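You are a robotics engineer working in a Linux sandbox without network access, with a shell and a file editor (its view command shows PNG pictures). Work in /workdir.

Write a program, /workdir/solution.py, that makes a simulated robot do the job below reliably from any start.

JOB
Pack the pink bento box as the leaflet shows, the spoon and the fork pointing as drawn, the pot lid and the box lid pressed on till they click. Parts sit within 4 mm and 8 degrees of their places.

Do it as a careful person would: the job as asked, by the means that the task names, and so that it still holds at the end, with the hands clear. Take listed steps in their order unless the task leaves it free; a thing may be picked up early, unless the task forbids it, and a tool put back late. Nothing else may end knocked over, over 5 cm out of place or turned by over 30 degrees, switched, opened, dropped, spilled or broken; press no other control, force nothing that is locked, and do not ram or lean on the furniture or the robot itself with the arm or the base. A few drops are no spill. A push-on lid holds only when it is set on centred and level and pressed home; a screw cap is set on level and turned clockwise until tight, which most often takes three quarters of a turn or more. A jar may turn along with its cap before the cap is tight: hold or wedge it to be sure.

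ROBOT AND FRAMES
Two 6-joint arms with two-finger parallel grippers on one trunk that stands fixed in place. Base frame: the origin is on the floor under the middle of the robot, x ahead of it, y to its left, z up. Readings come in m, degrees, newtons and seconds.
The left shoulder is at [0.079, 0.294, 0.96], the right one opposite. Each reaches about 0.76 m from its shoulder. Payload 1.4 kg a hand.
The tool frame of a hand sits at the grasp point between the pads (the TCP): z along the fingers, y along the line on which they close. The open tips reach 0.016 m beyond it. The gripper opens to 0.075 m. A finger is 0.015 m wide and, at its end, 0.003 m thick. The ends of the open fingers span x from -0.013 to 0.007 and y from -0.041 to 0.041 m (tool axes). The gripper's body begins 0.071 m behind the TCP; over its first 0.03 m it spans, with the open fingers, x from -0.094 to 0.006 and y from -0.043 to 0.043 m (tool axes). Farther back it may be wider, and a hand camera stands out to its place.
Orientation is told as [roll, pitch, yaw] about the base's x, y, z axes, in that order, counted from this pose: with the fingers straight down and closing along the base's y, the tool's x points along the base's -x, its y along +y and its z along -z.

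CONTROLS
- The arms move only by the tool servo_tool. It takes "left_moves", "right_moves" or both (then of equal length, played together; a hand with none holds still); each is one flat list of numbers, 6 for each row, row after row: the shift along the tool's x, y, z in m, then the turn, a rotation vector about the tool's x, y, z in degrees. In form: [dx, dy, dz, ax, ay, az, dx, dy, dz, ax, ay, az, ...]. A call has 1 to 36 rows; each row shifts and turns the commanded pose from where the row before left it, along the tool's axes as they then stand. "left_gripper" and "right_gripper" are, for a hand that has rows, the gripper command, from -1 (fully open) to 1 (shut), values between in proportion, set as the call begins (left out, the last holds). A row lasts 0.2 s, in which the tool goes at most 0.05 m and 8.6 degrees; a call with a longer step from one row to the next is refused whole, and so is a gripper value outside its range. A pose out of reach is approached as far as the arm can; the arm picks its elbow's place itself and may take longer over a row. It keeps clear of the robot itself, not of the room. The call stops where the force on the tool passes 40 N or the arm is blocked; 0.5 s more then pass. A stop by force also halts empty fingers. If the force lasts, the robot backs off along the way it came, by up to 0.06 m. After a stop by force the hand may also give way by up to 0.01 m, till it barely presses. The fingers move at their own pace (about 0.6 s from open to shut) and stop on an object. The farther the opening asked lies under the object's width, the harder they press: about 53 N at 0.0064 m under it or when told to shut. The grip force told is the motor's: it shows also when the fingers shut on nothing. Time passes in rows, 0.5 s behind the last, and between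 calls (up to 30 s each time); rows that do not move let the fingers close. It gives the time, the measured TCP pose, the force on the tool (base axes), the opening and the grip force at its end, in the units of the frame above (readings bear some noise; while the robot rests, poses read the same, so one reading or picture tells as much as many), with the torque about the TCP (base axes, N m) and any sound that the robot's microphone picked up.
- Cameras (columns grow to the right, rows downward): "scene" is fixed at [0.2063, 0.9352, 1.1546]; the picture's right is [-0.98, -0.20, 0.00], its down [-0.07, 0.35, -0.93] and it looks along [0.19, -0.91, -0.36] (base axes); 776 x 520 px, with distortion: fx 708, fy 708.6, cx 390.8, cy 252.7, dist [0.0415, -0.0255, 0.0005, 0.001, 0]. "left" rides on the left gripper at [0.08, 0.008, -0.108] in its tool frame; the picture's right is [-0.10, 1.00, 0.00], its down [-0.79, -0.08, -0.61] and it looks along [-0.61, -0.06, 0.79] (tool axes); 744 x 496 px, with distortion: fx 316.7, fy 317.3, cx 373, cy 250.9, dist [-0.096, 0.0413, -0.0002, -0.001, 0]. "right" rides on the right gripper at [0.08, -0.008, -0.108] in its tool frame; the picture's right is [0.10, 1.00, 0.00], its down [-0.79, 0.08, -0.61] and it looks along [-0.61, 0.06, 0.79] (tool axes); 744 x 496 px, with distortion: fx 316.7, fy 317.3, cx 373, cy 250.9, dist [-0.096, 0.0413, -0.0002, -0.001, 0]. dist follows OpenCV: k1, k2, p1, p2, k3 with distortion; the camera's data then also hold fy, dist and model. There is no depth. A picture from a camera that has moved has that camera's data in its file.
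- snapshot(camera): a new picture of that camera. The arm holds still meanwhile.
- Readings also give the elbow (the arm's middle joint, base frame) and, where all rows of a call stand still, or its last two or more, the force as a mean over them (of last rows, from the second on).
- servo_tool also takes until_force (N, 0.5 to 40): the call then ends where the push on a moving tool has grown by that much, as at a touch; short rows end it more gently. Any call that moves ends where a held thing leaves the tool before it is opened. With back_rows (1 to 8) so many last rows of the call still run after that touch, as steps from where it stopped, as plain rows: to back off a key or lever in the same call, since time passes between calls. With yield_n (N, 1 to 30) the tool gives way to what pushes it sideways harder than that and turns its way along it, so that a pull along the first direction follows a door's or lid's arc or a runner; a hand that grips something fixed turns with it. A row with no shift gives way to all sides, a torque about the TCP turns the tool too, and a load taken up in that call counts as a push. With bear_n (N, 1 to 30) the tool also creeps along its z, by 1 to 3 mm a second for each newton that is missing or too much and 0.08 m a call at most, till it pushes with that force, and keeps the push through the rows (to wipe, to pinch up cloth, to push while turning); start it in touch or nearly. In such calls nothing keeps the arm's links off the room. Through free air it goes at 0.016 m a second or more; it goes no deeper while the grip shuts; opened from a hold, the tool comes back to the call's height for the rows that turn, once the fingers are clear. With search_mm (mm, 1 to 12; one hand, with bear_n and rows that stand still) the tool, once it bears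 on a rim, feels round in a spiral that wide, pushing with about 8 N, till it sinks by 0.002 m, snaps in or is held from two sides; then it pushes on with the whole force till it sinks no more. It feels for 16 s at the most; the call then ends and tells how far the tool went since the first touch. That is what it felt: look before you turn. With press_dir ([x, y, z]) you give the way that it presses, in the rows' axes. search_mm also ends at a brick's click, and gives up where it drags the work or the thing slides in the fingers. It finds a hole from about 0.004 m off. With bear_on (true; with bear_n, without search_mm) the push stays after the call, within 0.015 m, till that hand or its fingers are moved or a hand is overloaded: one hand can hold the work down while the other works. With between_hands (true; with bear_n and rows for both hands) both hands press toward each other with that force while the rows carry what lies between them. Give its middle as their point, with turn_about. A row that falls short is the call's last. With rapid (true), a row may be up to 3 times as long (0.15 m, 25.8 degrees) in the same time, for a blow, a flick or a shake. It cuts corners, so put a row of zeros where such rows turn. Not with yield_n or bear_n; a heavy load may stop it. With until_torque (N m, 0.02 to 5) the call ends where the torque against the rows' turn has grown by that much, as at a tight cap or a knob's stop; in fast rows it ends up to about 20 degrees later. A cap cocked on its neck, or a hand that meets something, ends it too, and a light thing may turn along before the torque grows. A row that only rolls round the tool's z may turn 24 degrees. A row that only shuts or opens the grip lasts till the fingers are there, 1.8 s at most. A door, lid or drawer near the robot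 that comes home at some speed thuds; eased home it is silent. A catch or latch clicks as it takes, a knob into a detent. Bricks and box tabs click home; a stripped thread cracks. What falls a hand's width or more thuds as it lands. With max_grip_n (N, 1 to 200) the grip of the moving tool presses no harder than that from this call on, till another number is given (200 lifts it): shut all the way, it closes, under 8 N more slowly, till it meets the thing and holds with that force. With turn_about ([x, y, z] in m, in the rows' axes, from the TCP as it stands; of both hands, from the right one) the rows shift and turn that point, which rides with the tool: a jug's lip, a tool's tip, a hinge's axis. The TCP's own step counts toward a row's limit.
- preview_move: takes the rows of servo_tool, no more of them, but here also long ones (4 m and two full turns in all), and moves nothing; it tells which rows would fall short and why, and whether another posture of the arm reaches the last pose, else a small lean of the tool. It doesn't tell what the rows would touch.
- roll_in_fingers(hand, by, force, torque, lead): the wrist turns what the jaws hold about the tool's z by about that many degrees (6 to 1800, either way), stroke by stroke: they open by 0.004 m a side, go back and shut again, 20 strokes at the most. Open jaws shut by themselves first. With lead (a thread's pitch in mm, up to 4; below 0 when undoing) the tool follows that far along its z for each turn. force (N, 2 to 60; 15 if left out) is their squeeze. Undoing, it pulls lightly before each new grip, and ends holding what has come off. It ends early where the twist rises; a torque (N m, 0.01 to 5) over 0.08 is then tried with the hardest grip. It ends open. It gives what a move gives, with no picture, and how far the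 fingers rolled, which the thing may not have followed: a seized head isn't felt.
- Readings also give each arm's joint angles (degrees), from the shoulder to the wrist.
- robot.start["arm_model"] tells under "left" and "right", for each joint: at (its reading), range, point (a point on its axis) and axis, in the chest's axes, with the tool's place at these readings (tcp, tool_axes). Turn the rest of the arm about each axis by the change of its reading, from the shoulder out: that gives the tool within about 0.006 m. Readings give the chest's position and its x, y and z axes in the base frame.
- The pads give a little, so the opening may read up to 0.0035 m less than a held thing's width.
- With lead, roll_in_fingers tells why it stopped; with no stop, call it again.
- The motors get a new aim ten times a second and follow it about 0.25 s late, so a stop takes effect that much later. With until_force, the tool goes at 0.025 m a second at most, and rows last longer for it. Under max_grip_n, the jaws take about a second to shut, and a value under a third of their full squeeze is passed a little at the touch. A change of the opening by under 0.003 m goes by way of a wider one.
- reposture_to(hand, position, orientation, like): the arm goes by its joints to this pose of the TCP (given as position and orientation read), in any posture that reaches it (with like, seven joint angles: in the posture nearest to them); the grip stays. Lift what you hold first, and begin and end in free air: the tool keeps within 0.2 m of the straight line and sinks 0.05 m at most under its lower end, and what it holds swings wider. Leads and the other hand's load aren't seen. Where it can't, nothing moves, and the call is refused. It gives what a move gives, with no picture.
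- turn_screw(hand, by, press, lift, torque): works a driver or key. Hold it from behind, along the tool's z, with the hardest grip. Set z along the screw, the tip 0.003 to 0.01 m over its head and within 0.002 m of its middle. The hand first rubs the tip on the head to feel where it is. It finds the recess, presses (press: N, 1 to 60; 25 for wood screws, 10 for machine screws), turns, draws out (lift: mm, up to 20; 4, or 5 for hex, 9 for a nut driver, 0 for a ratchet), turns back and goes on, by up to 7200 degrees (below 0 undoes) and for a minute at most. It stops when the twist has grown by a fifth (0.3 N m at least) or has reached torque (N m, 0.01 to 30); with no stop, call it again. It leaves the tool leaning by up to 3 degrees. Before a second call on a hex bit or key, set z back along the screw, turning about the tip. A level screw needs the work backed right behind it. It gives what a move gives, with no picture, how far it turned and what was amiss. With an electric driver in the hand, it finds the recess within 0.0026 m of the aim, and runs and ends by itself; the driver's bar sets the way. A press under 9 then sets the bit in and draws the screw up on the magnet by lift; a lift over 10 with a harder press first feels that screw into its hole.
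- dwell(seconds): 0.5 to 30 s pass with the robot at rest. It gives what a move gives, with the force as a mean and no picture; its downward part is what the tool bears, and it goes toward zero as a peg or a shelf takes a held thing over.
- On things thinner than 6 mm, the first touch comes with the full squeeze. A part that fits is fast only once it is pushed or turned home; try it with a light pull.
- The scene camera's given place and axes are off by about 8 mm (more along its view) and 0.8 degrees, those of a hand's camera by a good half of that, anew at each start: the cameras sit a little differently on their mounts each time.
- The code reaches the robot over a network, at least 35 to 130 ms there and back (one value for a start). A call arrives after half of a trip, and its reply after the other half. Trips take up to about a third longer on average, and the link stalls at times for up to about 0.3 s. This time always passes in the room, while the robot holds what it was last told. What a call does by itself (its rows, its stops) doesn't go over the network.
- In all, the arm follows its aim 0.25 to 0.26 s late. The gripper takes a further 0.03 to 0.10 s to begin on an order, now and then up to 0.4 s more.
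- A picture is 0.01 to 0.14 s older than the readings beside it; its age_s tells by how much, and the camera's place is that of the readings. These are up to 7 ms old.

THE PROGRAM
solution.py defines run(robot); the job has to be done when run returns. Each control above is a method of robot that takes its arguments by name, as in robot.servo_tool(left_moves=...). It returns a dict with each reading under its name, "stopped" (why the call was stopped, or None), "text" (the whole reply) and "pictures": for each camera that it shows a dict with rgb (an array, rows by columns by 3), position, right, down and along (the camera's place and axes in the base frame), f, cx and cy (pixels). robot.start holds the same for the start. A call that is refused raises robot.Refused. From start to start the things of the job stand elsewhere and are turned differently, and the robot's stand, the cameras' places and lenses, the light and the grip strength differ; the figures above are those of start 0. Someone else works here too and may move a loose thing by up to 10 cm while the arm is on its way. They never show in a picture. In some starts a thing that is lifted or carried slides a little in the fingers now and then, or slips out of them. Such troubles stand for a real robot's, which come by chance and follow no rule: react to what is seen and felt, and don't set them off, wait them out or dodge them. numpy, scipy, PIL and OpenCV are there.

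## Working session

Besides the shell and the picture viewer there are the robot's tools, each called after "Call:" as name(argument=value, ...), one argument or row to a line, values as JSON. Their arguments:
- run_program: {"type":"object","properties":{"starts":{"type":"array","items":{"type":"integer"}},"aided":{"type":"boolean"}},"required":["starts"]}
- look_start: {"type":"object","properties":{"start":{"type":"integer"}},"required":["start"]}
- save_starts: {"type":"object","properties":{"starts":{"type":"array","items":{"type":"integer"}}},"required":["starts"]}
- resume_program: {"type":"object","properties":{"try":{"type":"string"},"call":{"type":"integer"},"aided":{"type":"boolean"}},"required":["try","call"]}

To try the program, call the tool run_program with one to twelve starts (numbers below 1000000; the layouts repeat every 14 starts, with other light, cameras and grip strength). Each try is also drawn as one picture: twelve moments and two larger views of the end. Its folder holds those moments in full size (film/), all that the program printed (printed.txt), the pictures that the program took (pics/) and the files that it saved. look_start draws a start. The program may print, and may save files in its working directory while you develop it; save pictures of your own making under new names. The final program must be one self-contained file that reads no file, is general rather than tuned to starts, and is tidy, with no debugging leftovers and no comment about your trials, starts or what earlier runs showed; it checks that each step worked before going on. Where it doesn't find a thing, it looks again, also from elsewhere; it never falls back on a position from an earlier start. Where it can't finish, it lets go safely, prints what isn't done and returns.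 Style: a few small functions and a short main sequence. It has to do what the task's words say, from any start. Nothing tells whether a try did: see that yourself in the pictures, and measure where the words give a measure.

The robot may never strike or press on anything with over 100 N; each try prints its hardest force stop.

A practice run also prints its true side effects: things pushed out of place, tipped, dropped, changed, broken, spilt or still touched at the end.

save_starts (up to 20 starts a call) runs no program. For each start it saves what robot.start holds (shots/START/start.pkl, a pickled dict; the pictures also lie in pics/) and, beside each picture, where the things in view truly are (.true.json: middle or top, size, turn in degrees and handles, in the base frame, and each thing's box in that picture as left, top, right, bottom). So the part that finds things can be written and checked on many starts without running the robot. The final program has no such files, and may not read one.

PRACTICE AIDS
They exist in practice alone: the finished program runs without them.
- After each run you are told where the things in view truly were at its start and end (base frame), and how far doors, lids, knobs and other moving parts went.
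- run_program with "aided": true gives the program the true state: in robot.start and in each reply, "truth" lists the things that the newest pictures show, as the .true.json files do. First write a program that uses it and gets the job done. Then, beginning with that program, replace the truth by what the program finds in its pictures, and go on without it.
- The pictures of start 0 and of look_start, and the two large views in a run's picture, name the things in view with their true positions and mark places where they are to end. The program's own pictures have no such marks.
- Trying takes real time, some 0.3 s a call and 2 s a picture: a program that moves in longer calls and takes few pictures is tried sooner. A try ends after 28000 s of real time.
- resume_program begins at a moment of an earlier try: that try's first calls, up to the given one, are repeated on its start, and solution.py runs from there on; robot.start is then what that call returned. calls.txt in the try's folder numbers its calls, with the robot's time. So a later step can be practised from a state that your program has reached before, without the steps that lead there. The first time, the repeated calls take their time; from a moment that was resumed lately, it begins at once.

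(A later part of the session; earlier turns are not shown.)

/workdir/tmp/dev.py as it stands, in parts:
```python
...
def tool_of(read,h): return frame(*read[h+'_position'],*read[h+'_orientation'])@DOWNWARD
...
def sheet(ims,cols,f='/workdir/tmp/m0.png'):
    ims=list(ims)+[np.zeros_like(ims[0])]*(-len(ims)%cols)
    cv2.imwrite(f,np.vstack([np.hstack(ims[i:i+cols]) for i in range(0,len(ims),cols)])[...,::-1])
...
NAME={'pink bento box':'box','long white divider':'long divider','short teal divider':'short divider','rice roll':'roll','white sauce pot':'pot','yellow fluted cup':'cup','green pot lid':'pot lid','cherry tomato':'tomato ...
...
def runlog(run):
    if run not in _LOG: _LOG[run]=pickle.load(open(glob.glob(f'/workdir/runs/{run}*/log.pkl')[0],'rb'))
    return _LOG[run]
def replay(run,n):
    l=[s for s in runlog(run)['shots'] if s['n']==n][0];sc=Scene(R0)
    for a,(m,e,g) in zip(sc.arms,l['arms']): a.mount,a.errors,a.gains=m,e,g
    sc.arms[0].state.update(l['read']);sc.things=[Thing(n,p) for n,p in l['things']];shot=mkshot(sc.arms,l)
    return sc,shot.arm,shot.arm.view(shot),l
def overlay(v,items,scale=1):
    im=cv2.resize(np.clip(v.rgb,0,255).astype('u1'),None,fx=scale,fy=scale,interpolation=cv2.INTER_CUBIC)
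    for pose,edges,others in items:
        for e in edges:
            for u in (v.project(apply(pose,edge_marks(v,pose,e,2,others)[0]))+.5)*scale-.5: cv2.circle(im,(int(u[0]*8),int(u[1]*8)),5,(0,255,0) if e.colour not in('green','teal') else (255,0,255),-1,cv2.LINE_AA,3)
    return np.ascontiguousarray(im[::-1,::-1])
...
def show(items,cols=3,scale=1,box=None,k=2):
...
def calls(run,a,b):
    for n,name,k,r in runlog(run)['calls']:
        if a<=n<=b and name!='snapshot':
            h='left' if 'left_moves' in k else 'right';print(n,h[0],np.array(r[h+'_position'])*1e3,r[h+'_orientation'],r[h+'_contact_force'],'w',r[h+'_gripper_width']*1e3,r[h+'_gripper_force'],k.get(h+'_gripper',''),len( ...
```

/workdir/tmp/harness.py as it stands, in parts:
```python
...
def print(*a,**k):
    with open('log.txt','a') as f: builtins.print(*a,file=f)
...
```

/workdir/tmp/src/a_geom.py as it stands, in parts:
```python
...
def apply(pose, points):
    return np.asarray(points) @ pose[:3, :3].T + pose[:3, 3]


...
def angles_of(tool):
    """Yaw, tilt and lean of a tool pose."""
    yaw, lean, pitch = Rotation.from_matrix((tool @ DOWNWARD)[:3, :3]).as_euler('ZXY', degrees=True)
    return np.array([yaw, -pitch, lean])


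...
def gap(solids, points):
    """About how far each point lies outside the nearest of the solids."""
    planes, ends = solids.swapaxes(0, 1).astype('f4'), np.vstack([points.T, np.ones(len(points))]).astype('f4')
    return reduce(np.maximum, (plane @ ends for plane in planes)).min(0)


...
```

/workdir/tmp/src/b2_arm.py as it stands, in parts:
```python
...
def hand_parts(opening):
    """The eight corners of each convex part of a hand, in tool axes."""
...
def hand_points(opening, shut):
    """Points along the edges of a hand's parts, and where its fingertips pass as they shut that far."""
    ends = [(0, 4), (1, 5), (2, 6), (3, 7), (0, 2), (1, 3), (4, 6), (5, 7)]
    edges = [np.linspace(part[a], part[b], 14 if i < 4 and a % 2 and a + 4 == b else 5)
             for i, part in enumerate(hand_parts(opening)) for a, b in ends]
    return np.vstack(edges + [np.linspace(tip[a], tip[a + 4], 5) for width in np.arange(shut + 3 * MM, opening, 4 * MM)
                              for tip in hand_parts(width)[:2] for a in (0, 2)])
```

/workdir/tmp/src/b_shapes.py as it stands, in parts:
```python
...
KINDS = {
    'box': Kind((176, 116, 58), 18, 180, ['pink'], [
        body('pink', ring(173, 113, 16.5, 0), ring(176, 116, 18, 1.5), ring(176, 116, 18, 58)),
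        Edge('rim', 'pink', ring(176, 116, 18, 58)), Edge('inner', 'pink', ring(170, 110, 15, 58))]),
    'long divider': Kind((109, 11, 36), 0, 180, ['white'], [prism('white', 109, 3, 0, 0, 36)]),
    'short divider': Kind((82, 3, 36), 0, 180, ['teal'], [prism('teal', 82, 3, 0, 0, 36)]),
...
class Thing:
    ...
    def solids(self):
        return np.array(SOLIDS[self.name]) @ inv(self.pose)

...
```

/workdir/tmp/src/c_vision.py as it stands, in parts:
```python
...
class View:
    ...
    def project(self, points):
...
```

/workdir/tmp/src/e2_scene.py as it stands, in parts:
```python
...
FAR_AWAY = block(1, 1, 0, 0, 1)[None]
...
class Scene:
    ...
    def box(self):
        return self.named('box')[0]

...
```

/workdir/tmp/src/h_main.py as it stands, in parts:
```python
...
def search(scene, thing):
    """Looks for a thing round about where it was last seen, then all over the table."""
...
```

```bash
cd /workdir/tmp; L(){ grep -v "!! stops so far" /workdir/runs/024_start$1/log.txt | awk "/== step $2 /,/== step $(($2+1)) /" | cut -c1-${3:-200}; }; echo "#38"; L 38 2 | grep -v " go z" | tail -n +41;  echo "#39";  L 39 4 260 | grep -v " go z" | tail -n +35 | grep -v "fit box"; cat > q.py <<'EOF'
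from dev import *
calls('024_start38',254,284)
show([('024_start38',260),('024_start38',241),('024_start39',252),('024_start39',273)],2,1)
EOF
python q.py
```

```text
#38
   [267] before release true [-3.6 -4.4 6.8] yaw 0.0 tilt 0 off [0.5 -0.2 2.5 -0.1 -0.0 -0.0] F [-2.0 0.6 -0.8] w 33.6
   [275] fit box 0.75/0.93 moved [0.3 1.2 0.0 0.1 0.4 -0.1] true [2.2 1.2 1.7 0.6 -0.2 -0.5] tilt 0
   [275] INSPECT l roll 0.66/0.82 [-3.3 -4.6]=[-3.6 -4.4 0.0]
  SHIFT roll [-3.3 -4.6]
   [277] fit box 0.86/0.54 moved [-1.1 -1.3 -0.2 -0.4 -0.1 0.1] true [1.2 -0.2 1.5 0.2 -0.3 -0.4] tilt 0
   [281] fit box 0.81/0.39 moved [2.1 0.1 -0.1 -0.2 -0.0 0.0] true [3.3 -0.1 1.4 -0.0 -0.3 -0.3] tilt 0
   [284] gripped w 33.5 slid [2.5 0.0 1.6 0.0 -0.1 0.0]
   [285] goT z2.0 off [-1.9 -3.1 1.2 -0.3 -0.2 0.2] F [-1.9 0.6 -0.1] w 33.5
   [286] goT z2.0 off [-0.6 -3.6 1.5 -0.3 -0.5 0.5] F [0.7 0.6 0.4] w 33.5
   [287] goT z2.0 off [0.8 -4.4 1.4 -0.6 -0.7 0.4] F [-0.6 0.1 -0.3] w 33.5
   [288] goT z2.0 off [1.1 -3.9 1.8 -0.5 -0.6 0.3] F [0.7 -1.2 -0.2] w 33.5
   [289] goT z2.0 off [1.3 -4.1 1.7 -0.6 -0.7 0.3] F [0.0 0.8 -0.3] w 33.5
   [290] before release true [0.4 -8.4 -1.1] yaw -0.0 tilt 1 off [1.3 -4.1 1.7 -0.6 -0.7 0.3] F [0.0 0.8 -0.3] w 33.5
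   [296] fit box 0.74/0.93 moved [-0.8 1.2 0.0 0.6 0.0 -0.1] true [2.5 1.1 1.4 0.6 -0.3 -0.5] tilt 0
   [296] INSPECT l roll 0.57/0.67 [3.3 -11.5]=[3.4 -11.4 0.0]
  END roll [3.4 -11.4 0.0] yaw 0.0 tilt 0
== step 3 roll call 295 t=431 cpu=129
#39
Trying again: the roll is not where it was.
   [289] INSPECT l roll 0.55/0.77 [1.2 -0.3]=[1.9 -0.8 0.0]; roll 0.62/0.72 [2.2 -0.0]=[2.9 0.1 0.0]; roll 0.77/0.84 [9.1 10.1]=[9.7 9.7 0.0]
  SHIFT roll [9.1 10.1]
   [298] gripped w 33.6 slid [1.2 0.0 1.4 0.0 -0.3 0.0]
   [299] goT z2.0 off [5.0 1.9 1.5 -0.2 -0.8 0.1] F [-2.7 0.8 -0.6] w 33.6
   [300] goT z2.0 off [5.0 2.0 2.3 -0.3 -1.0 0.1] F [-2.6 0.7 0.3] w 33.6
   [301] goT z2.0 off [4.9 1.8 2.2 -0.4 -0.9 0.0] F [-1.2 0.0 0.3] w 33.6
   [302] goT z2.0 off [4.9 1.6 2.1 -0.4 -0.9 -0.2] F [-1.0 -0.5 0.5] w 33.6
   [303] goT z2.0 off [4.9 1.6 2.1 -0.4 -0.9 -0.1] F [-0.8 1.4 0.4] w 33.6
   [304] before release true [5.9 3.6 1.1] yaw 0.0 tilt 1 off [4.9 1.6 2.1 -0.4 -0.9 -0.1] F [-0.8 1.4 0.4] w 33.6
   [310] INSPECT l roll 0.52/0.66 [4.8 0.9]=[4.4 1.0 0.0]; roll 0.59/0.79 [1.8 0.1]=[2.4 -0.3 0.0]; roll 0.68/0.90 [8.4 1.7]=[8.4 1.7 0.0]
  SHIFT roll [4.8 0.9]
   [319] gripped w 33.3 slid [2.8 0.0 4.0 0.0 0.7 0.0]
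   [320] goT z2.0 off [3.3 2.4 0.7 0.3 -0.3 -0.0] F [-0.5 -0.7 -1.5] w 33.3
   [321] goT z2.0 off [1.1 -0.4 0.7 0.2 -0.2 0.1] F [0.2 -1.4 -0.2] w 33.3
   [322] goT z2.0 off [2.2 0.8 0.4 0.1 -0.2 -0.1] F [-1.3 0.0 0.0] w 33.3
   [323] goT z2.0 off [1.3 -0.7 0.8 0.1 -0.2 -0.0] F [1.3 -1.1 -0.9] w 33.3
   [324] before release true [2.1 -3.4 3.5] yaw -0.0 tilt 0 off [1.3 -0.7 0.8 0.1 -0.2 -0.0] F [1.3 -1.1 -0.9] w 33.3
   [330] INSPECT l roll 0.54/0.77 [1.9 -2.8]=[2.1 -3.4 0.0]; roll 0.58/0.79 [1.8 0.3]=[3.8 0.4 0.0]; roll 0.67/0.85 [8.4 1.8]=[8.8 1.8 0.0]
  SHIFT roll [1.9 -2.8]
   [339] gripped w 33.3 slid [-0.5 0.0 0.0 0.0 -0.0 0.0]
   [340] goT z2.0 off [1.3 -1.6 0.1 0.0 -0.0 -0.0] F [-1.8 0.7 0.2] w 33.3
   [341] goT z2.0 off [2.2 -1.0 1.5 -0.3 -0.3 0.1] F [-4.4 3.3 0.2] w 33.3
   [342] goT z2.0 off [-2.3 1.7 2.9 0.2 0.2 0.1] F [0.7 -0.6 -0.2] w 33.3
   [343] goT z2.0 off [-1.5 0.8 4.2 0.1 -0.0 0.1] F [2.1 -1.7 -0.6] w 33.3
   [344] goT z2.0 off [-1.0 0.4 4.2 -0.0 -0.1 0.1] F [1.9 -0.2 0.4] w 33.3
   [345] before release true [0.0 -1.5 3.8] yaw -0.0 tilt 0 off [-1.0 0.4 4.2 -0.0 -0.1 0.1] F [1.9 -0.2 0.4] w 33.3
   [351] INSPECT l roll 0.61/0.78 [-0.3 -1.2]=[0.0 -1.5 0.0]; roll 0.61/0.79 [1.7 0.3]=[3.8 0.4 0.0]; roll 0.67/0.86 [5.6 2.4]=[6.7 2.7 0.0]
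  END roll [6.7 2.7 0.0] yaw -0.0 tilt 0
== step 5 roll call 350 t=538 cpu=149
254 l [421.1 -25.9 846.6] [-7.5, 1.5, 2.8] [3.3, -3.0, 0.3] w 42.0 0.1 -0.1200000000000001 19 
255 l [420.8 -26.1 845.8] [-7.5, 1.5, 2.8] [2.2, -1.6, -0.2] w 42.0 0.0  1 
257 l [420.3 -22.9 820.4] [-7.2, 1.7, 3.6] [2.0, -1.7, 0.5] w 42.0 0.1  3 
258 l [421.1 -24.  809.7] [-7.3, 1.7, 3.5] [-2.0, 0.9, -0.5] w 42.0 0.1  2 
259 l [421.5 -24.  794.5] [-7.1, 1.9, 3.5] [-0.3, -0.4, 0.2] w 42.0 0.0  2 
261 l [422.9 -24.6 791.9] [-7.5, 1.6, 3.2] [1.7, -0.6, 0.3] w 42.0 0.0  2 
262 l [422.6 -24.3 788.4] [-7.7, 1.7, 3.2] [0.5, 0.8, 0.2] w 42.0 0.1  2 
263 l [421.2 -22.4 782.6] [-7.3, 2.3, 3.3] [-0.7, 0.4, 0.4] w 33.6 12.4 1.0 2 
264 l [423.  -25.4 788.1] [-7.3, 2.1, 3.3] [-2.7, 0.6, 0.3] w 33.6 12.6  2 
265 l [426.2 -27.3 788.7] [-7.8, 1.6, 3.3] [0.1, 0.5, 0.1] w 33.6 12.6  2 
266 l [422.6 -25.4 785.2] [-7.2, 2.3, 3.3] [-2.0, 0.6, -0.8] w 33.6 11.9  2 
268 l [422.7 -24.6 785.6] [-7.1, 2.3, 3.3] [-1.5, 0.7, -1.0] w 33.6 12.7  2 
269 l [422.4 -25.1 785.7] [-7.1, 2.3, 3.3] [0.9, -1.2, -0.3] w 39.9 0.0 -0.06666666666666665 2 
270 l [422.9 -22.7 805.3] [-6.9, 2.4, 3.2] [-0.4, 0.1, -1.3] w 39.9 0.1  4 
271 l [421.6 -21.8 850.9] [-7.0, 2.3, 3.2] [2.5, -1.9, -0.6] w 39.9 0.0  4 
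272 l [422.8 -22.9 855.1] [-7.3, 2.0, 3.1] [1.5, -1.3, 0.8] w 39.9 0.0  1 
273 l [422.8 -22.9 855.1] [-7.3, 2.0, 3.1] [0.8, -1.3, -0.9] w 39.9 0.0  1 
274 l [367.2  25.6 875.7] [-1.7, -4.5, -37.4] [1.8, -1.4, 0.2] w 74.6 0.0 -1.0 17 
276 l [421.2 -26.2 846.9] [-8.1, -8.1, 13.7] [0.1, 1.1, 1.0] w 43.6 0.1 -0.1200000000000001 11 
278 l [422.7 -24.9 823.4] [-7.5, -8.0, 14.4] [0.0, 0.5, 0.2] w 42.5 0.1  2 
279 l [422.8 -25.2 806.4] [-7.8, -8.2, 14.4] [-1.6, 2.0, 1.8] w 42.5 0.0  2 
280 l [423.9 -23.3 795.1] [-7.7, -8.1, 14.5] [0.3, 0.4, 1.4] w 42.5 0.1  2 
282 l [421.4 -23.  788.5] [-6.8, -8.1, 14.7] [-0.3, 0.8, 0.2] w 42.5 0.0  2 
283 l [422.9 -21.5 787.4] [-6.9, -7.9, 14.5] [0.2, -1.2, -0.3] w 42.5 0.1  2 
284 l [422.8 -22.9 786.9] [-7.1, -7.9, 14.4] [0.6, 0.1, 1.9] w 33.5 12.9 1.0 2 
```

View /workdir/tmp/m0.png

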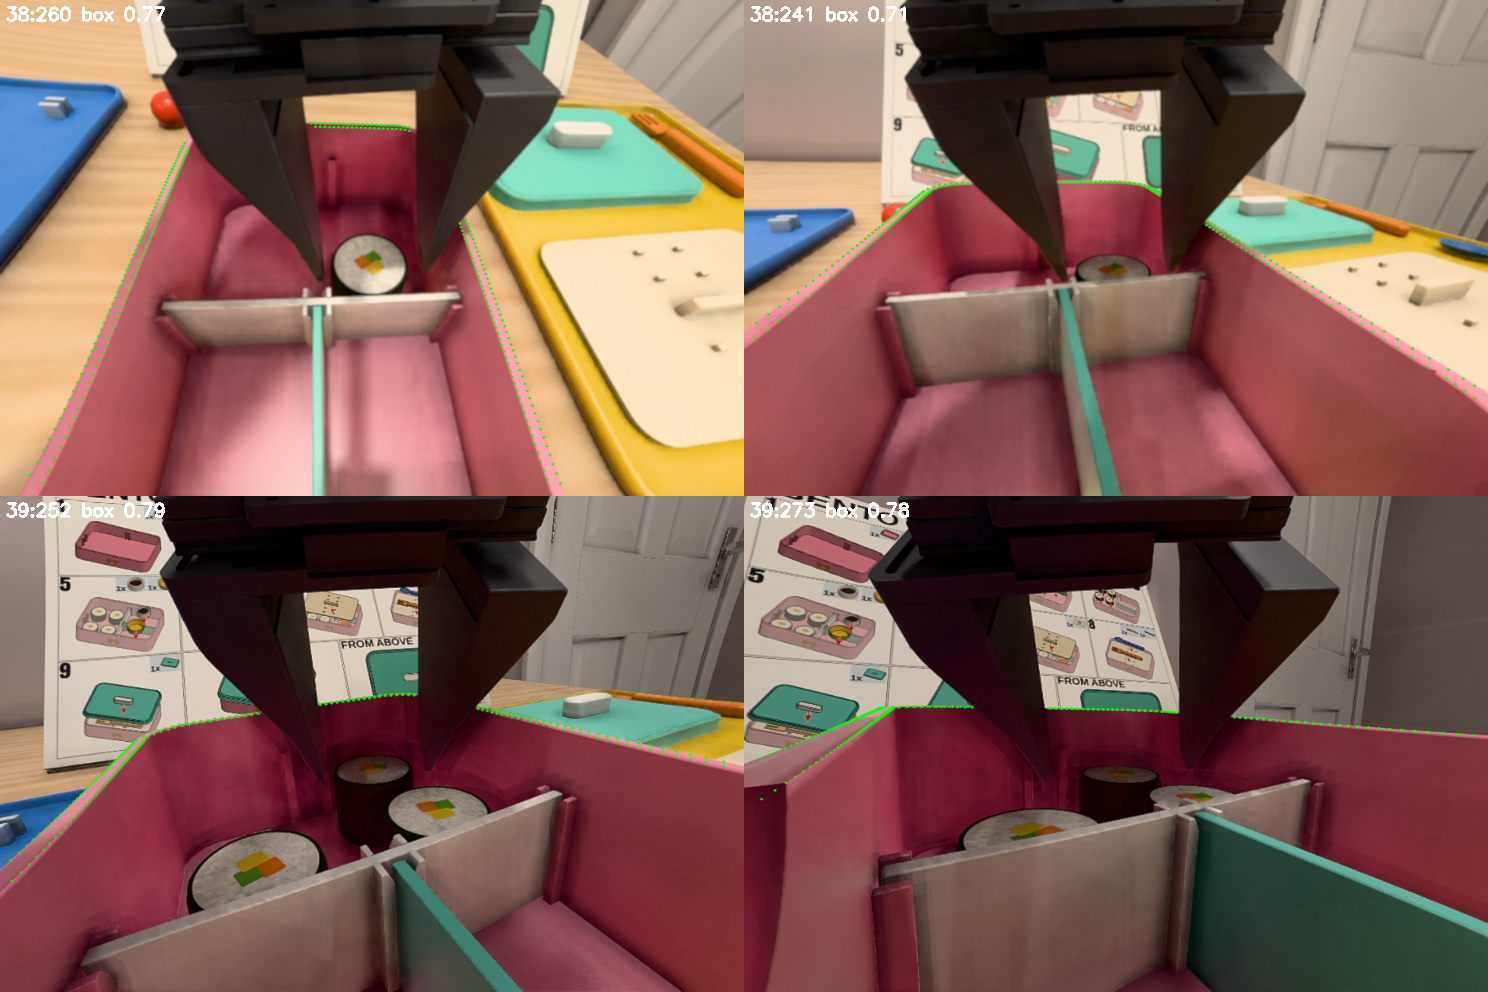

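```bash
cd /workdir/tmp; cat > q.py <<'EOF'
from dev import *
ims=[]
for run,n in [('024_start38',211),('024_start38',281),('024_start38',290),('024_start39',261)]:
    sc,a,v,l=replay(run,n);box=sc.box
    P=hand_points(round(a.opening,3),round(a.opening,3));H=apply(a.pose,P);g=gap(box.solids(),H);i=g.argmin()
    print(n,'tool in box',(inv(box.pose)@a.pose)[:3,3]*1e3,angles_of(a.pose),'room',g[i]*1e3,P[i]*1e3,apply(inv(box.pose),H[i])*1e3,a.opening)
    for t in sc.things:
        if 'divider' in t.name: print('  ',t.name,gap(t.solids(),H).min()*1e3,P[gap(t.solids(),H).argmin()]*1e3)
    im=overlay(v,[(box.pose,KINDS['box'].edges,[FAR_AWAY])],2)
    for part in hand_parts(a.opening)[:8]:
        u=(v.project(apply(a.pose,part))+.5)*2-.5;u=np.array(im.shape[1::-1])-1-u
        cv2.polylines(im,[cv2.convexHull(u.astype('i4'))],True,(255,255,0),1)
    ims.append(np.ascontiguousarray(im[60:700,340:1140]))
sheet(ims,2)
EOF
python q.py
```

```text
211 tool in box [-19.24  22.77  39.78] [-10.63  20.03  -6.01] room 7.8656635 [  7.12 -29.93 -25.77] [ 0.93 47.13 64.48] 0.0329
   short divider 11.488068 [  7.05  16.5  -17.  ]
   long divider 5.243987 [  6.95 -22.84  -4.77]
281 tool in box [-24.14  21.68  48.87] [ 9.72  9.79 -6.31] room 4.515339 [  7.  -28.9 -11. ] [-20.29  50.48  61.54] 0.0425
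   short divider 12.073219 [ 6.97 28.19 -6.85]
   long divider 6.437212 [ 6.92 27.13 -0.62]
290 tool in box [-20.96  20.06  42.6 ] [10.09  8.99 -4.99] room 7.1138887 [  7.08 -28.17 -20.23] [-15.64  47.89  63.83] 0.0335
   short divider 9.196938 [ 6.98 24.05 -8.92]
   long divider 3.4626722 [ 6.94 22.98 -2.69]
261 tool in box [-57.38  22.91  40.98] [-19.4   34.7   -0.15] room 4.5675635 [-25.37  21.12  -6.85] [-80.43   8.84  61.15] 0.033
   short divider 28.46539 [  7.23 -16.5  -38.25]
   long divider 22.529125 [  7.17 -32.19 -31.31]
```

View /workdir/tmp/m0.png

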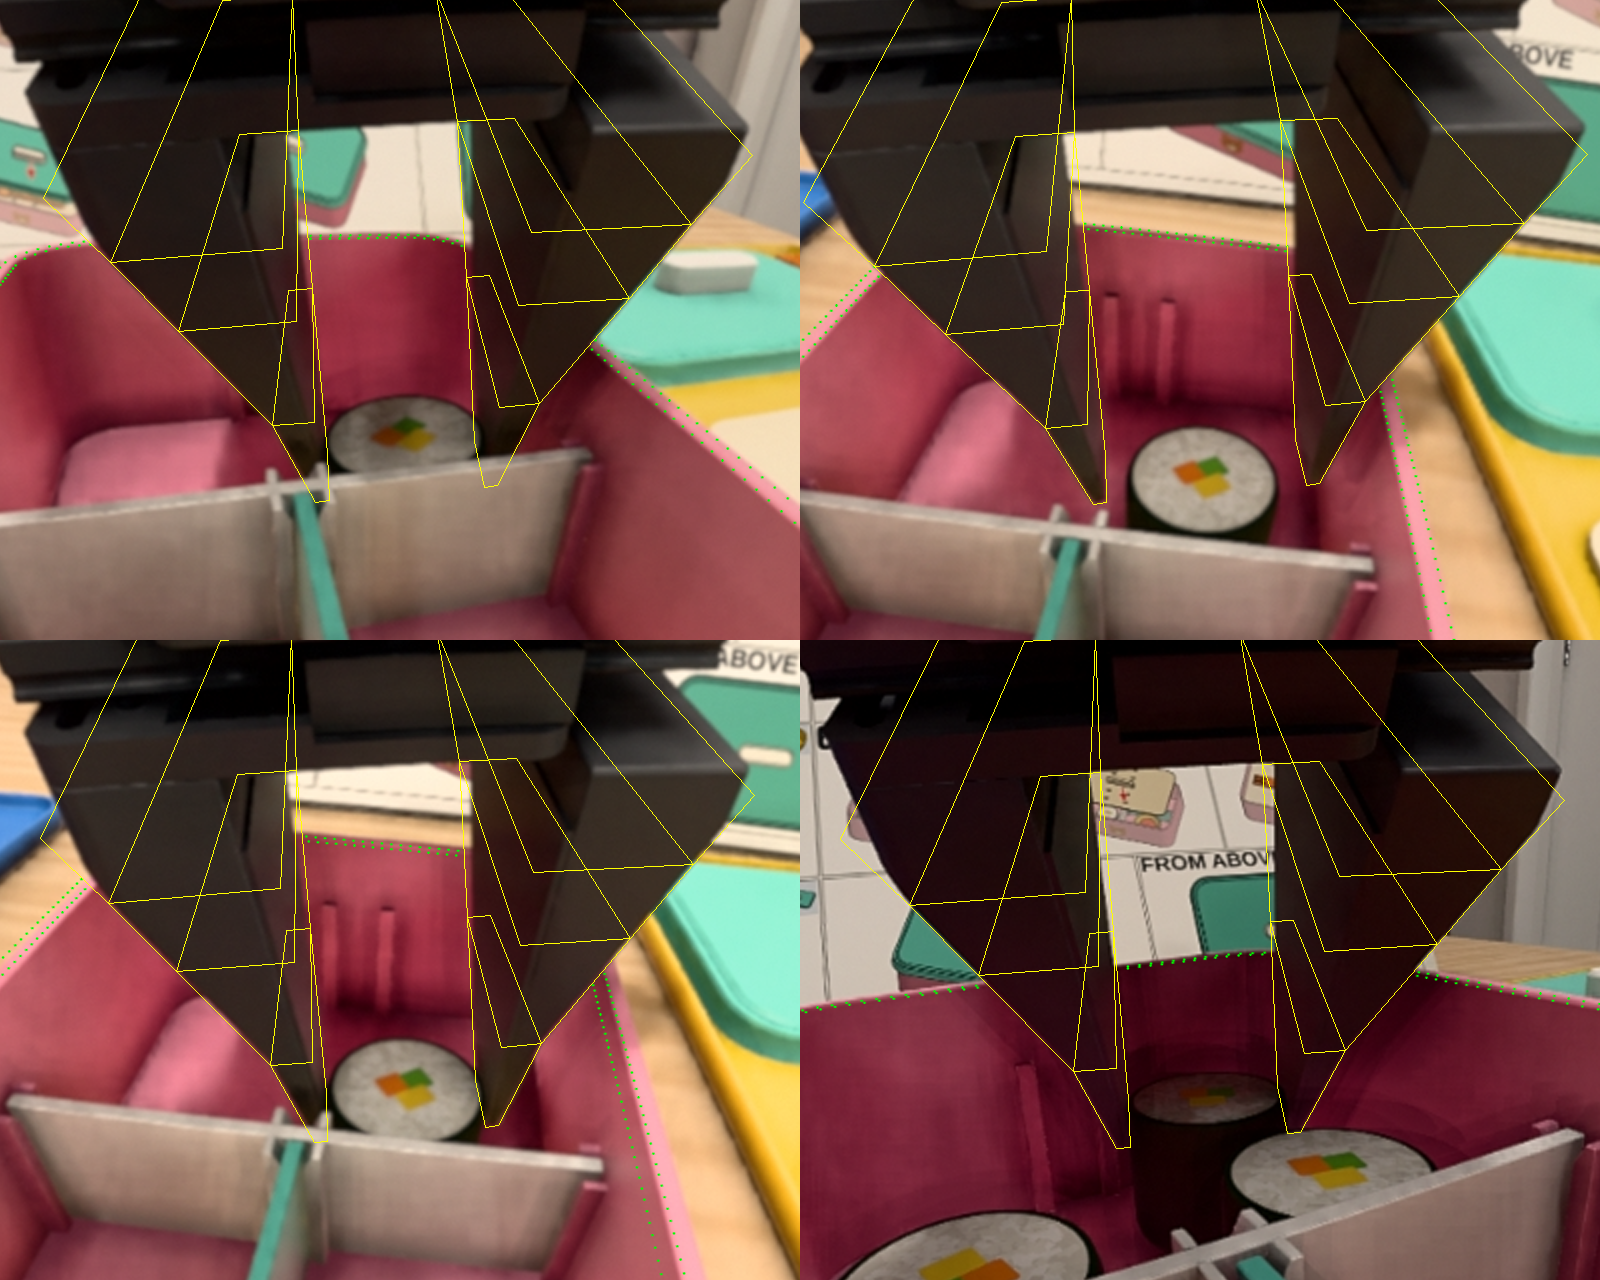

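```bash
cd /workdir/tmp; python st.py 024 roll pot cup | cut -c1-200
```

```text
## roll | plan yaw tilt bend | true-believed at looks... | before release: believed, error | end-before
35 l [-10 25 -6] b60 0.67[-0.8 -1.4 -3.4] 0.78[0.4 -1. -1.9] | [-0.4 -1.3 1.5] e[1.8 -1.1 -3.3] | d[0. -1.] end[1.4 -3.4] insp 0.61/0.79 [0.4 0.2]
35 l [10 26 7] b50 0.62[-0.2 1.9 -3.1] 0.63[1. 1.6 -3.6] | [0.3 -1.4 3.5] e[1.1 2.8 -2.3] | d[0. -2.] end[1.4 -0.6] insp 0.59/0.73 [-0.4 -0.2]
35 l [-10 35 -6] b63 0.60[-2.1 -1.7 -3.5] 0.43[-2.3 -0.6 -3. ] | [-0.9 0.2 0.2] e[-1.7 -0.6 -3. ] | d[1. -2.] end[-1.6 -2.4] insp 0.65/0.97 [0.4 -0.1]
35 l [10 35 6] b50 0.63[-0.3 0.8 -2.6] 0.38[-0.9 1.7 -2.8] | [0. -0.3 3.1] e[-0.6 0.7 -3.9] | d[1. -3.] end[0.4 -2.6] insp 0.63/0.67 [-0.2 0.1]
36 l [-10 20 -7] b70 0.75[0.4 -1.9 -3. ] 0.73[0.7 -2.1 -2.4] | [0. -0.2 2.4] e[-1.6 -4.2 -2.2] | d[1. 1.] end[-0.6 -3.4] insp 0.65/0.81 [-0.1 0.4]
36 l [10 20 5] b65 0.75[1.5 0.3 -1.9] 0.62[2.6 0.7 -1.5] | [-1. 0.1 2.5] e[2.4 1.3 -2.3] | d[0. 0.] end[1.4 1.4] insp 0.58/0.80 [-0.7 0.5]
36 l [-10 30 -7] b73 0.67[-0.7 -2.3 -3.8] 0.58[-1. -2.5 -3.4] | [0.5 -0.1 1.8] e[0.9 -0.3 -3.6] | d[0. 0.] end[1.4 -0.4] insp 0.67/0.88 [0.1 0.7]
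36 l [10 35 5] b71 0.63[-1.3 0.7 -2.9] 0.43[-1.1 0.1 -2.2] | [-0.1 -1. 1.9] e[-0.5 0.4 -2.7] | d[0. -2.] end[-0.6 -2.6] insp 0.72/0.69 [-0.6 1. ]
37 l [-9 25 -7] b62 0.15[0.6 -1.9 -4.3] 0.55[0.8 -1.4 -2.6] | [-0.2 -0.6 2.9] e[1. -1.4 -1.7] | d[0. 0.] end[0.8 -2. ] insp 0.62/0.79 [-0.3 0.2]
37 l [10 25 5] b54 0.65[1.1 0.8 -3.1] 0.59[1.5 1.1 -2.6] | [0.7 -0.2 2.3] e[0.2 0. -2.1] | d[1. -1.] end[1.9 -1.2] insp 0.56/0.76 [-0.5 -0.1]
37 l [-9 35 -7] b65 0.46[-0.2 -1.3 -3.4] 0.36[0. -1.9 -3. ] | [-1.1 -0.2 2.4] e[-0.1 -2.1 -3.2] | d[2. -2.] end[0.8 -4.3] insp 0.68/0.94 [-0.3 0. ]
37 l [31 40 1] b48 0.24[-0.2 -0.5 -2.1] 0.48[-0.9 -1. -1.1] | [-0.1 0.1 1.4] e[0. -1.6 -1.4] | d[0. 0.] end[-0.1 -1.5] insp 0.71/0.73 [-1.4 0.5]
38 l [-10 20 -7] b72 0.70[0.7 -1.9 -2. ] 0.70[2.1 -1.6 -1.7] | [0.5 -0.5 0.8] e[1.9 -0.9 -1.6] | d[1. 0.] end[3.4 -1.4] insp 0.56/0.67 [0.2 -0.4]
38 l [-10 10 5] b59 0.68[1.2 0.9 -1.5] 0.67[2.8 1.4 -2.4] | [-0.6 0.2 3.1] e[2. 1.2 -1.9] | d[0. -2.] end[1.4 -0.6] insp 0.51/0.74 [0. -0.1]
38 l [-10 30 -7] b75 0.58[0.5 -1.6 -2.9] 0.62[-0.5 -0.8 -2.7] | [-0.1 1. 2.9] e[-0.5 -1.4 -3.7] | d[1. 1.] end[0.4 0.6] insp 0.71/0.91 [-0.7 0.3]
38 l [10 35 5] b73 0.58[0.3 1.5 -1.9] 0.60[0.4 1.9 -2.2] | [0.1 -0.6 1.7] e[0.3 2. -2.5] | d[0. -2.] end[0.4 -0.6] insp 0.69/0.75 [-0.9 0.1]
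39 r [-9 20 -7] b63 0.81[0.3 -1.4 -1.7] 0.79[1.4 -1.1 -2.2] | [-0.8 0.4 1.1] e[1.2 -0.8 -1.9] | d[0. 0.] end[0.4 -0.4] insp 0.68/0.81 [-0.3 -0.3]
39 l [10 20 7] b68 0.79[0.6 2. -2.9] 0.76[1.9 1.4 -3. ] | [0.9 -0.1 0.8] e[1.5 1.5 -2.6] | d[0.5 -0.7] end[2.9 0.7] insp 0.62/0.75 [-1.1 -0.4]
39 l [-9 30 -6] b76 0.70[0.4 -0.8 -3.6] 0.64[-0.1 -0.9 -2.8] | [-0.6 -0.6 2.7] e[-0.6 -0.7 -3.5] | d[2. -1.] end[0.8 -2.3] insp 0.66/0.93 [-0.6 -0.8]
39 l [7 35 5] b69 0.70[-0.4 0.8 -2.8] 0.50[0.4 0.7 -2.8] | [0.2 -0.5 1.7] e[-0.5 1.5 -2.5] | d[1.1 -1.9] end[0.8 -0.9] insp 0.74/0.72 [-1.8 -0.3]
40 l [-9 20 -7] b67 0.73[0.9 -2.5 -2.4] 0.77[1.6 -1.2 -2.4] | [-0.8 -0. 3.2] e[1.7 -1. -2. ] | d[0.5 -1.4] end[1.4 -2.4] insp 0.62/0.78 [-0.9 0.9]
40 l [10 19 5] b62 0.79[2.1 0.5 -2. ] 0.70[2. 0.1 -2.5] | [-0. 0.8 2.5] e[1.4 0.6 -2.3] | d[0. 1.] end[1.4 2.4] insp 0.52/0.80 [-0.7 0.5]
40 l [-10 29 -5] b67 0.72[-0.3 -1.2 -2.8] 0.71[-0.8 -2.1 -3. ] 0.59[-0.1 -1.1 -3.2] | [-0.2 0.6 1.8] e[0.6 0. -2.6] | d[0. 2.] end[0.4 2.6] insp 0.66/0.91 [-0.7 -0.4]
40 l [10 34 5] b67 0.61[0.5 0.5 -3.5] 0.36[0.6 1.3 -2.8] | [1.8 0.5 1. ] e[-0.4 -1.1 -2.8] | d[0. -1.] end[1.4 -1.6] insp 0.68/0.66 [-2.2 -0.4]
41 l [-10 20 -7] b74 0.74[-0.2 -2.9 -2.5] 0.69[0.6 -2.7 -2. ] | [0.3 -0.6 1.7] e[1.7 -2.2 -2.5] | d[-1. 0.] end[1. -2.8] insp 0.59/0.75 [0.3 1. ]
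41 l [9 19 6] b70 0.78[1.6 0.1 -2. ] 0.68[2.7 0.5 -2.3] | [0.2 -0.4 1.9] e[1.7 0.4 -2.7] | d[1. -1.9] end[2.9 -1.9] insp 0.55/0.70 [-0.6 0.9]
41 l [-11 30 -7] b77 0.63[-1.3 -2.2 -2.4] 0.58[-0.5 -1.8 -3.1] | [0.2 0.6 1.7] e[-0.3 -0.1 -2.5] | d[1. 0.] end[0.9 0.5] insp 0.69/0.91 [0. 0.7]
41 l [9 29 5] b70 0.59[0.2 0.3 -2.4] 0.57[-0.8 0.3 -2.6] | [-0.3 0.4 2.3] e[1.1 0.9 -3.1] | d[0.1 -2. ] end[0.9 -0.7] insp 0.70/0.69 [-0.7 0.7]
## pot | plan yaw tilt bend | true-believed at looks... | before release: believed, error | end-before
35 l [-90 25 0] b70 0.63[0.3 0.8 -1.8] 0.33[0.1 1. -0.5] | [0.6 -0.8 2.4] e[0.1 0.5 -2.4] | d[0. 0.] end[0.7 -0.3] insp 0.91/0.89 [0.8 -0.4]
36 l [-90 26 0] b85 0.68[-0.5 0.3 -1.6] 0.35[-0.6 -0.3 -0.8] | [-1.8 -0.3 3.1] e[0.5 1. -1.1] | d[2. -2.] end[0.7 -1.3] insp 0.89/0.90 [0.1 0.6]
37 l [-89 26 0] b72 0.64[0.7 -0.1 -0.6] 0.42[0.9 0.6 -0.3] | [0.6 -0.2 1.6] e[0.6 0.1 -1.6] | d[1. 0.] end[2.2 -0.1] insp 0.88/0.91 [-0.6 -0.2]
38 l [-90 26 0] b87 0.69[-0.1 -1. -1.2] 0.56[-0.1 0. -1.2] | [-0.3 0.7 2.4] e[0. 0. -1.4] | d[0. 0.] end[-0.3 0.7] insp 0.88/0.91 [0.5 0. ]
39 l [-93 26 0] b82 0.68[1. 0.3 -1.3] 0.33[0.5 0.2 -1.2] | [-0.5 0.8 2.7] e[0.7 0.2 -0.7] | d[0. 0.] end[0.2 1. ] insp 0.85/0.92 [0.4 -0.8]
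40 l [-90 26 0] b82 0.67[0.7 0.9 -1.2] 0.38[0.5 1.2 -1.3] | [0. -0.6 2.3] e[0.7 1.3 -0.3] | d[0. 0.] end[0.7 0.7] insp 0.86/0.91 [-0.2 -0.7]
41 l [-90 26 0] b89 0.70[0.1 -0.1 -1.1] 0.51[0.2 1.3 -1.8] | [0.2 -0.4 1.5] e[0. 0.9 -1.5] | d[-1. -0.1] end[-0.8 0.4] insp 0.86/0.93 [0.3 0.4]
## cup | plan yaw tilt bend | true-believed at looks... | before release: believed, error | end-before
35 r [100 25 0] b102 0.68[0.7 1.5 0.2] 0.79[0.8 0.2 -0.2] | [0.2 -0.1 1.6] e[0.5 1.4 -0.6] | d[0. 0.] end[0.7 1.3] insp 0.89/0.90 [0.2 0. ]
36 l [-90 6 0] b77 0.65[0.1 -0.4 -0.7] 0.67[0.1 -0.1 -1.3] | [0.7 -0.7 2.1] e[0. 0. -1.1] | d[1. 0.] end[1.7 -0.7] insp 0.89/0.93 [-0.1 0.2]
37 l [-89 11 0] b69 0.49[0.8 0. -1. ] 0.60[0.7 1.3 -1.5] | [0.4 0.3 1.1] e[0.8 1.2 -1.1] | d[0. -1.] end[1.2 0.5] insp 0.91/0.96 [-0.7 0.3]
38 l [-90 5 0] b78 0.62[0.4 -1. -1. ] 0.67[-0.3 0.3 -0.5] | [0.1 0.2 1.4] e[0.6 0.1 -1.4] | d[0. 1.] end[0.7 1.3] insp 0.92/1.00 [0.1 0. ]
39 l [-92 6 0] b75 0.71[1.5 -0.4 -0.5] 0.72[1.1 0.7 -1.2] | [-0.5 0.6 2.7] e[1.6 2. -0.7] | d[0. 0.] end[1.1 2.6] insp 0.97/1.00 [-0.8 -0.8]
40 r [100 29 1] b87 0.63[0.1 3.6 0.5] 0.54[0.9 0.9 -1. ] | [0.1 0.1 2.1] e[2.6 0.2 -0.1] | d[-1. 0.] end[1.7 0.3] insp 0.94/0.89 [-0.1 -0.6]
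41 l [-90 6 0] b81 0.74[0.5 -0.2 -0.4] 0.71[-0.3 -0.5 -0.5] | [0.2 -0.8 2.5] e[1. 0.9 -0.5] | d[0. 0.] end[1.2 0.1] insp 0.87/0.94 [0.1 -0.3]
```

```bash
cd /workdir/tmp; cat > q5.py <<'EOF'
from dev import *
import re
for d in sorted(glob.glob('/workdir/runs/'+sys.argv[1]+'*')):
    run=d.split('/')[-1];L=runlog(run);S={s['n']:s for s in L['shots']};C={c[0]:c for c in L['calls']};name=None;kind=''
    for l in open(d+'/log.txt'):
        if m:=re.match(r'  plan (.*) (left|right) ',l): name=m[1];kind='put  '
        if m:=re.match(r'  SHIFT (.*) \[',l): name=m[1];kind='shift'
        if (m:=re.search(r'\[(\d+)\] before release',l)) and name in sys.argv[2:]:
            n=int(m[1]);a=S[n];b=S[min(k for k in S if k>n)];h=a['cam']
            T=lambda s,nm:[np.array(t['centre'])*1e3 for t in s['truth'] if NAME[t['name']]==nm]
            p=np.array(a['read'][h+'_position'])*1e3;o=a['read'][h+'_orientation']
            r0=min(T(a,name),key=lambda c:norm(c-p));r1=min(T(b,name),key=lambda c:norm(c-r0))
            t0=tool_of(a['read'],h);rel=[(inv(t0)@tool_of(C[k][3],h))[:3,3]*1e3 for k in (n+1,n+2,n+3)]
            print(run[-2:],n,kind,h[0],np.round(o).astype(int),'box',(T(b,'box')[0]-T(a,'box')[0])[:2],name,r1-r0,'tool',*[x.round(1) for x in rel],'w',round(C[n+2][3][h+'_gripper_width']*1e3,1))
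EOF
python q5.py 024 roll
```

```text
35 193 put   l [ -9 -29  -5] box [0. 0.] roll [ 0.  1. -2.] tool [ 1.2 -0.1 -0.1] [ 1.  0. -0.] [ -0.2   0.3 -18.3] w 40.7
35 215 shift r [ -3 -18 -10] box [0. 0.] roll [ 0.  0. -1.] tool [ 0.6  1.5 -0.4] [ 0.7  0.5 -0.4] [ -3.1   4.1 -20.1] w 39.8
35 248 put   l [  3 -28   9] box [0. 0.] roll [ 0.  2. -5.] tool [-0.   0.3 -0.2] [-0.   0.3 -0.2] [ -2.8   0.7 -18. ] w 39.6
35 276 put   l [-11 -40  -2] box [0. 0.] roll [-1.  2. -2.] tool [-0.9  0.1 -0.3] [-1.   0.2 -0.3] [ -2.7   1.7 -17.2] w 39.6
35 307 put   l [  4 -38   9] box [0. 0.] roll [-1.  3. -4.] tool [ 0.1  2.1 -1.6] [-0.4  2.3 -1.4] [ -4.1   3.4 -20.1] w 39.9
35 438 shift r [ -3 -37  -9] box [0. 0.] roll [1. 0. 0.] tool [-0.1  0.1  0.4] [-0.3  0.2  0.4] [ -4.1   3.5 -19.3] w 39.5
36 208 put   l [ -6 -20  -7] box [0. 0.] roll [-1. -1. -5.] tool [-0.5  0.7 -0.4] [-0.3  0.6 -0.3] [ -2.7   1.6 -19.9] w 39.9
36 225 shift l [ -5 -20  -7] box [0. 0.] roll [0. 0. 0.] tool [0.2 0.  0.3] [-0.   0.4  0.3] [  0.8   1.7 -18.7] w 40.3
36 254 put   l [  6 -21   8] box [0. 0.] roll [ 0.  0. -4.] tool [ 0.6 -1.4  0.3] [ 0.3 -1.   0.5] [  1.4  -0.5 -17.6] w 40.1
36 283 put   l [ -6 -30  -6] box [0. 0.] roll [ 0.  0. -3.] tool [ 0.9 -0.9  0.2] [ 0.8 -0.9  0.1] [ -0.9   0.7 -19.7] w 40.5
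36 313 put   l [  8 -36   6] box [0. 0.] roll [ 0.  2. -3.] tool [ 0.2  0.1 -0.1] [ 0.2 -0.6  0.1] [ -1.4   2.6 -17.7] w 39.5
36 506 shift l [ -7 -35  -5] box [0. 0.] roll [ 0.  0. -1.] tool [0.1 0.1 0.3] [ 0.2 -0.1  0.3] [ -0.6   1.4 -19.1] w 40.1
37 234 put   l [-10 -26  -5] box [0. 0.] roll [ 0.  0. -5.] tool [-0.2 -0.  -0.6] [-1.2 -0.8 -0.3] [ -1.1  -0.9 -19.5] w 39.9
37 264 put   l [  3 -26   9] box [0. 0.] roll [-1.  1. -4.] tool [-0.4  0.4 -0.4] [-1.2 -0.1 -1.3] [  2.9   1.3 -15.3] w 40.0
37 294 put   l [-10 -36  -4] box [0. 0.] roll [-2.  2. -3.] tool [0.6 1.  0.1] [ 1.3  1.4 -0. ] [ -0.5   2.8 -17.5] w 39.9
37 315 shift r [ -4 -32 -17] box [0. 0.] roll [ 0.  0. -1.] tool [ 1.2  0.4 -0.2] [ 1.   0.3 -0.3] [  2.2   0.3 -19.1] w 40.0
37 335 shift r [ -9 -21  -6] box [0. 0.] roll [ 0. -1. -2.] tool [ 0.3 -0.1 -0.2] [-0.4  0.6 -0.3] [  0.1  -1.6 -19.4] w 40.5
37 368 put   l [ -4 -39  34] box [0. 1.] roll [ 0.  1. -1.] tool [ 0.  -0.  -0.2] [ 0.  -0.  -0.2] [  2.2   1.7 -16.7] w 39.7
38 211 put   l [ -9 -18  -5] box [0. 0.] roll [-1.  0. -3.] tool [ 0.8  0.2 -0.7] [ 0.5  0.5 -0.7] [ -1.7  -0.2 -20.9] w 40.1
38 229 shift l [ -8 -13  -5] box [0. 0.] roll [ 0.  0. -3.] tool [-0.3 -0.1 -0.1] [ 0.4  0.4 -0.2] [ -1.3  -1.1 -21. ] w 39.9
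38 247 shift l [-10 -28  -3] box [0. 0.] roll [0. 0. 0.] tool [0.7 1.  0.4] [0.8 1.  0.4] [  1.9   1.5 -19.6] w 40.2
38 267 shift l [-7  2  3] box [0. 0.] roll [ 0.  0. -3.] tool [-0.1  0.7 -0.5] [ 0.2  0.2 -0.5] [  0.4   0.1 -20.3] w 39.9
38 290 shift l [-6 -7 15] box [0. 0.] roll [-3.  3. -1.] tool [-0.9  3.  -0.5] [-0.4  2.9 -0.8] [  1.4   7.1 -17.8] w 40.4
38 318 put   l [ 4 -9 -8] box [0. 0.] roll [ 0.  2. -5.] tool [-0.   0.3 -0.5] [-0.1  0.2 -0.6] [  0.9   0.9 -18.8] w 40.1
38 347 put   l [-10 -28  -3] box [0. 0.] roll [-1. -1. -3.] tool [ 0.3 -0.  -0. ] [-0.2 -0.5 -0. ] [ -0.7  -0.9 -18.4] w 40.1
38 376 put   l [  4 -34  10] box [0. 0.] roll [ 0.  2. -3.] tool [-0.6  0.   0. ] [-0.5  0.1  0.1] [ -1.5   1.7 -16.9] w 40.1
39 182 put   r [ -9 -21  -7] box [0. 0.] roll [ 0.  0. -3.] tool [-0.3 -0.   0.6] [-0.3 -0.2  0.7] [ -2.1  -1.2 -17.1] w 40.2
39 211 put   l [  4 -19  11] box [1. 1.] roll [ 0.  2. -2.] tool [-0.5  0.2 -0.4] [-0.2 -0.1 -0.4] [  0.1   0.5 -19.7] w 39.9
39 240 put   l [ -9 -29  -3] box [0. 0.] roll [-2.  1. -3.] tool [ 0.8  1.  -0.6] [ 1.   0.9 -0.4] [ -1.9   1.  -19.4] w 39.6
39 261 shift l [ -3 -35 -16] box [0. 0.] roll [0. 0. 0.] tool [ 0.3  0.6 -0.1] [0.3 1.  0.1] [ -0.4   2.6 -19.5] w 39.9
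39 304 shift l [-12 -39 -56] box [3. 3.] roll [ 0.  4. -2.] tool [ 0.9 -1.4  0.2] [ 0.2 -2.3  0.2] [ -0.3  -4.9 -18.5] w 40.4
39 324 shift l [ -9 -19  -8] box [0. 0.] roll [0. 0. 0.] tool [ 0.4 -0.   0.1] [ 0.4 -0.1  0.1] [  1.2   0.7 -22.8] w 40.2
39 345 shift l [-8 -4  0] box [0. 0.] roll [ 0.  0. -4.] tool [0.1 0.3 0.7] [0.1 0.3 0.6] [  0.7   0.4 -17.5] w 40.1
39 373 put   l [  5 -35   6] box [0. 0.] roll [-1.  2. -3.] tool [-0.4  0.6 -0.3] [-0.2  0.3  0. ] [ -0.8   2.3 -18.1] w 40.0
40 166 put   l [ -6 -21  -9] box [ 0. -1.] roll [-1.  0. -5.] tool [-0.3  0.1 -0.2] [-0.3  0.1 -0.2] [ -0.    0.9 -17.1] w 39.8
40 194 put   l [  7 -21   7] box [0. 0.] roll [ 0. -1. -4.] tool [-0.2 -0.9 -0.3] [ 0.1 -1.3 -0.4] [  1.1  -2.7 -19.1] w 40.0
40 214 shift r [  7 -16  12] box [0. 0.] roll [ 0.  0. -3.] tool [-0.2  0.7 -0.7] [-0.4  1.  -0.7] [ -2.3   2.7 -19.5] w 40.8
40 250 put   l [ -6 -31  -8] box [0. 0.] roll [ 0. -2. -3.] tool [-0.4  0.  -0.7] [-0.5  0.3 -0.6] [ -3.4   0.1 -19.4] w 39.9
40 282 put   l [  8 -34   5] box [0. 0.] roll [ 0.  1. -1.] tool [-1.   1.1  0.5] [-1.   0.9  0.3] [ -2.7   1.1 -16.5] w 39.9
41 192 put   l [ -8 -18 -10] box [0. 0.] roll [ 1.  0. -3.] tool [ 0.   0.3 -0.6] [-0.9  0.  -0.7] [ -1.6  -0.2 -19.7] w 40.3
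41 221 put   l [  4 -18   7] box [0. 0.] roll [-1.  2. -3.] tool [0.9 0.8 0.5] [ 0.   0.6 -0.3] [  2.1   1.  -17.8] w 39.9
41 249 put   l [ -9 -28  -8] box [0. 0.] roll [-1.  0. -4.] tool [ 0.9 -0.1 -0.7] [ 0.6  0.3 -0.7] [ -0.2   0.6 -19.8] w 39.8
41 278 put   l [  6 -28   5] box [0. 0.] roll [ 0.  2. -3.] tool [1.2 0.5 0. ] [ 0.8 -0.3 -0. ] [  3.5   1.3 -17.4] w 40.2
41 299 shift l [  5 -22   6] box [0. 0.] roll [-1.  1. -4.] tool [ 0.3  0.8 -1.7] [ 0.4  0.7 -1.7] [  2.9   0.8 -21.4] w 40.2
```

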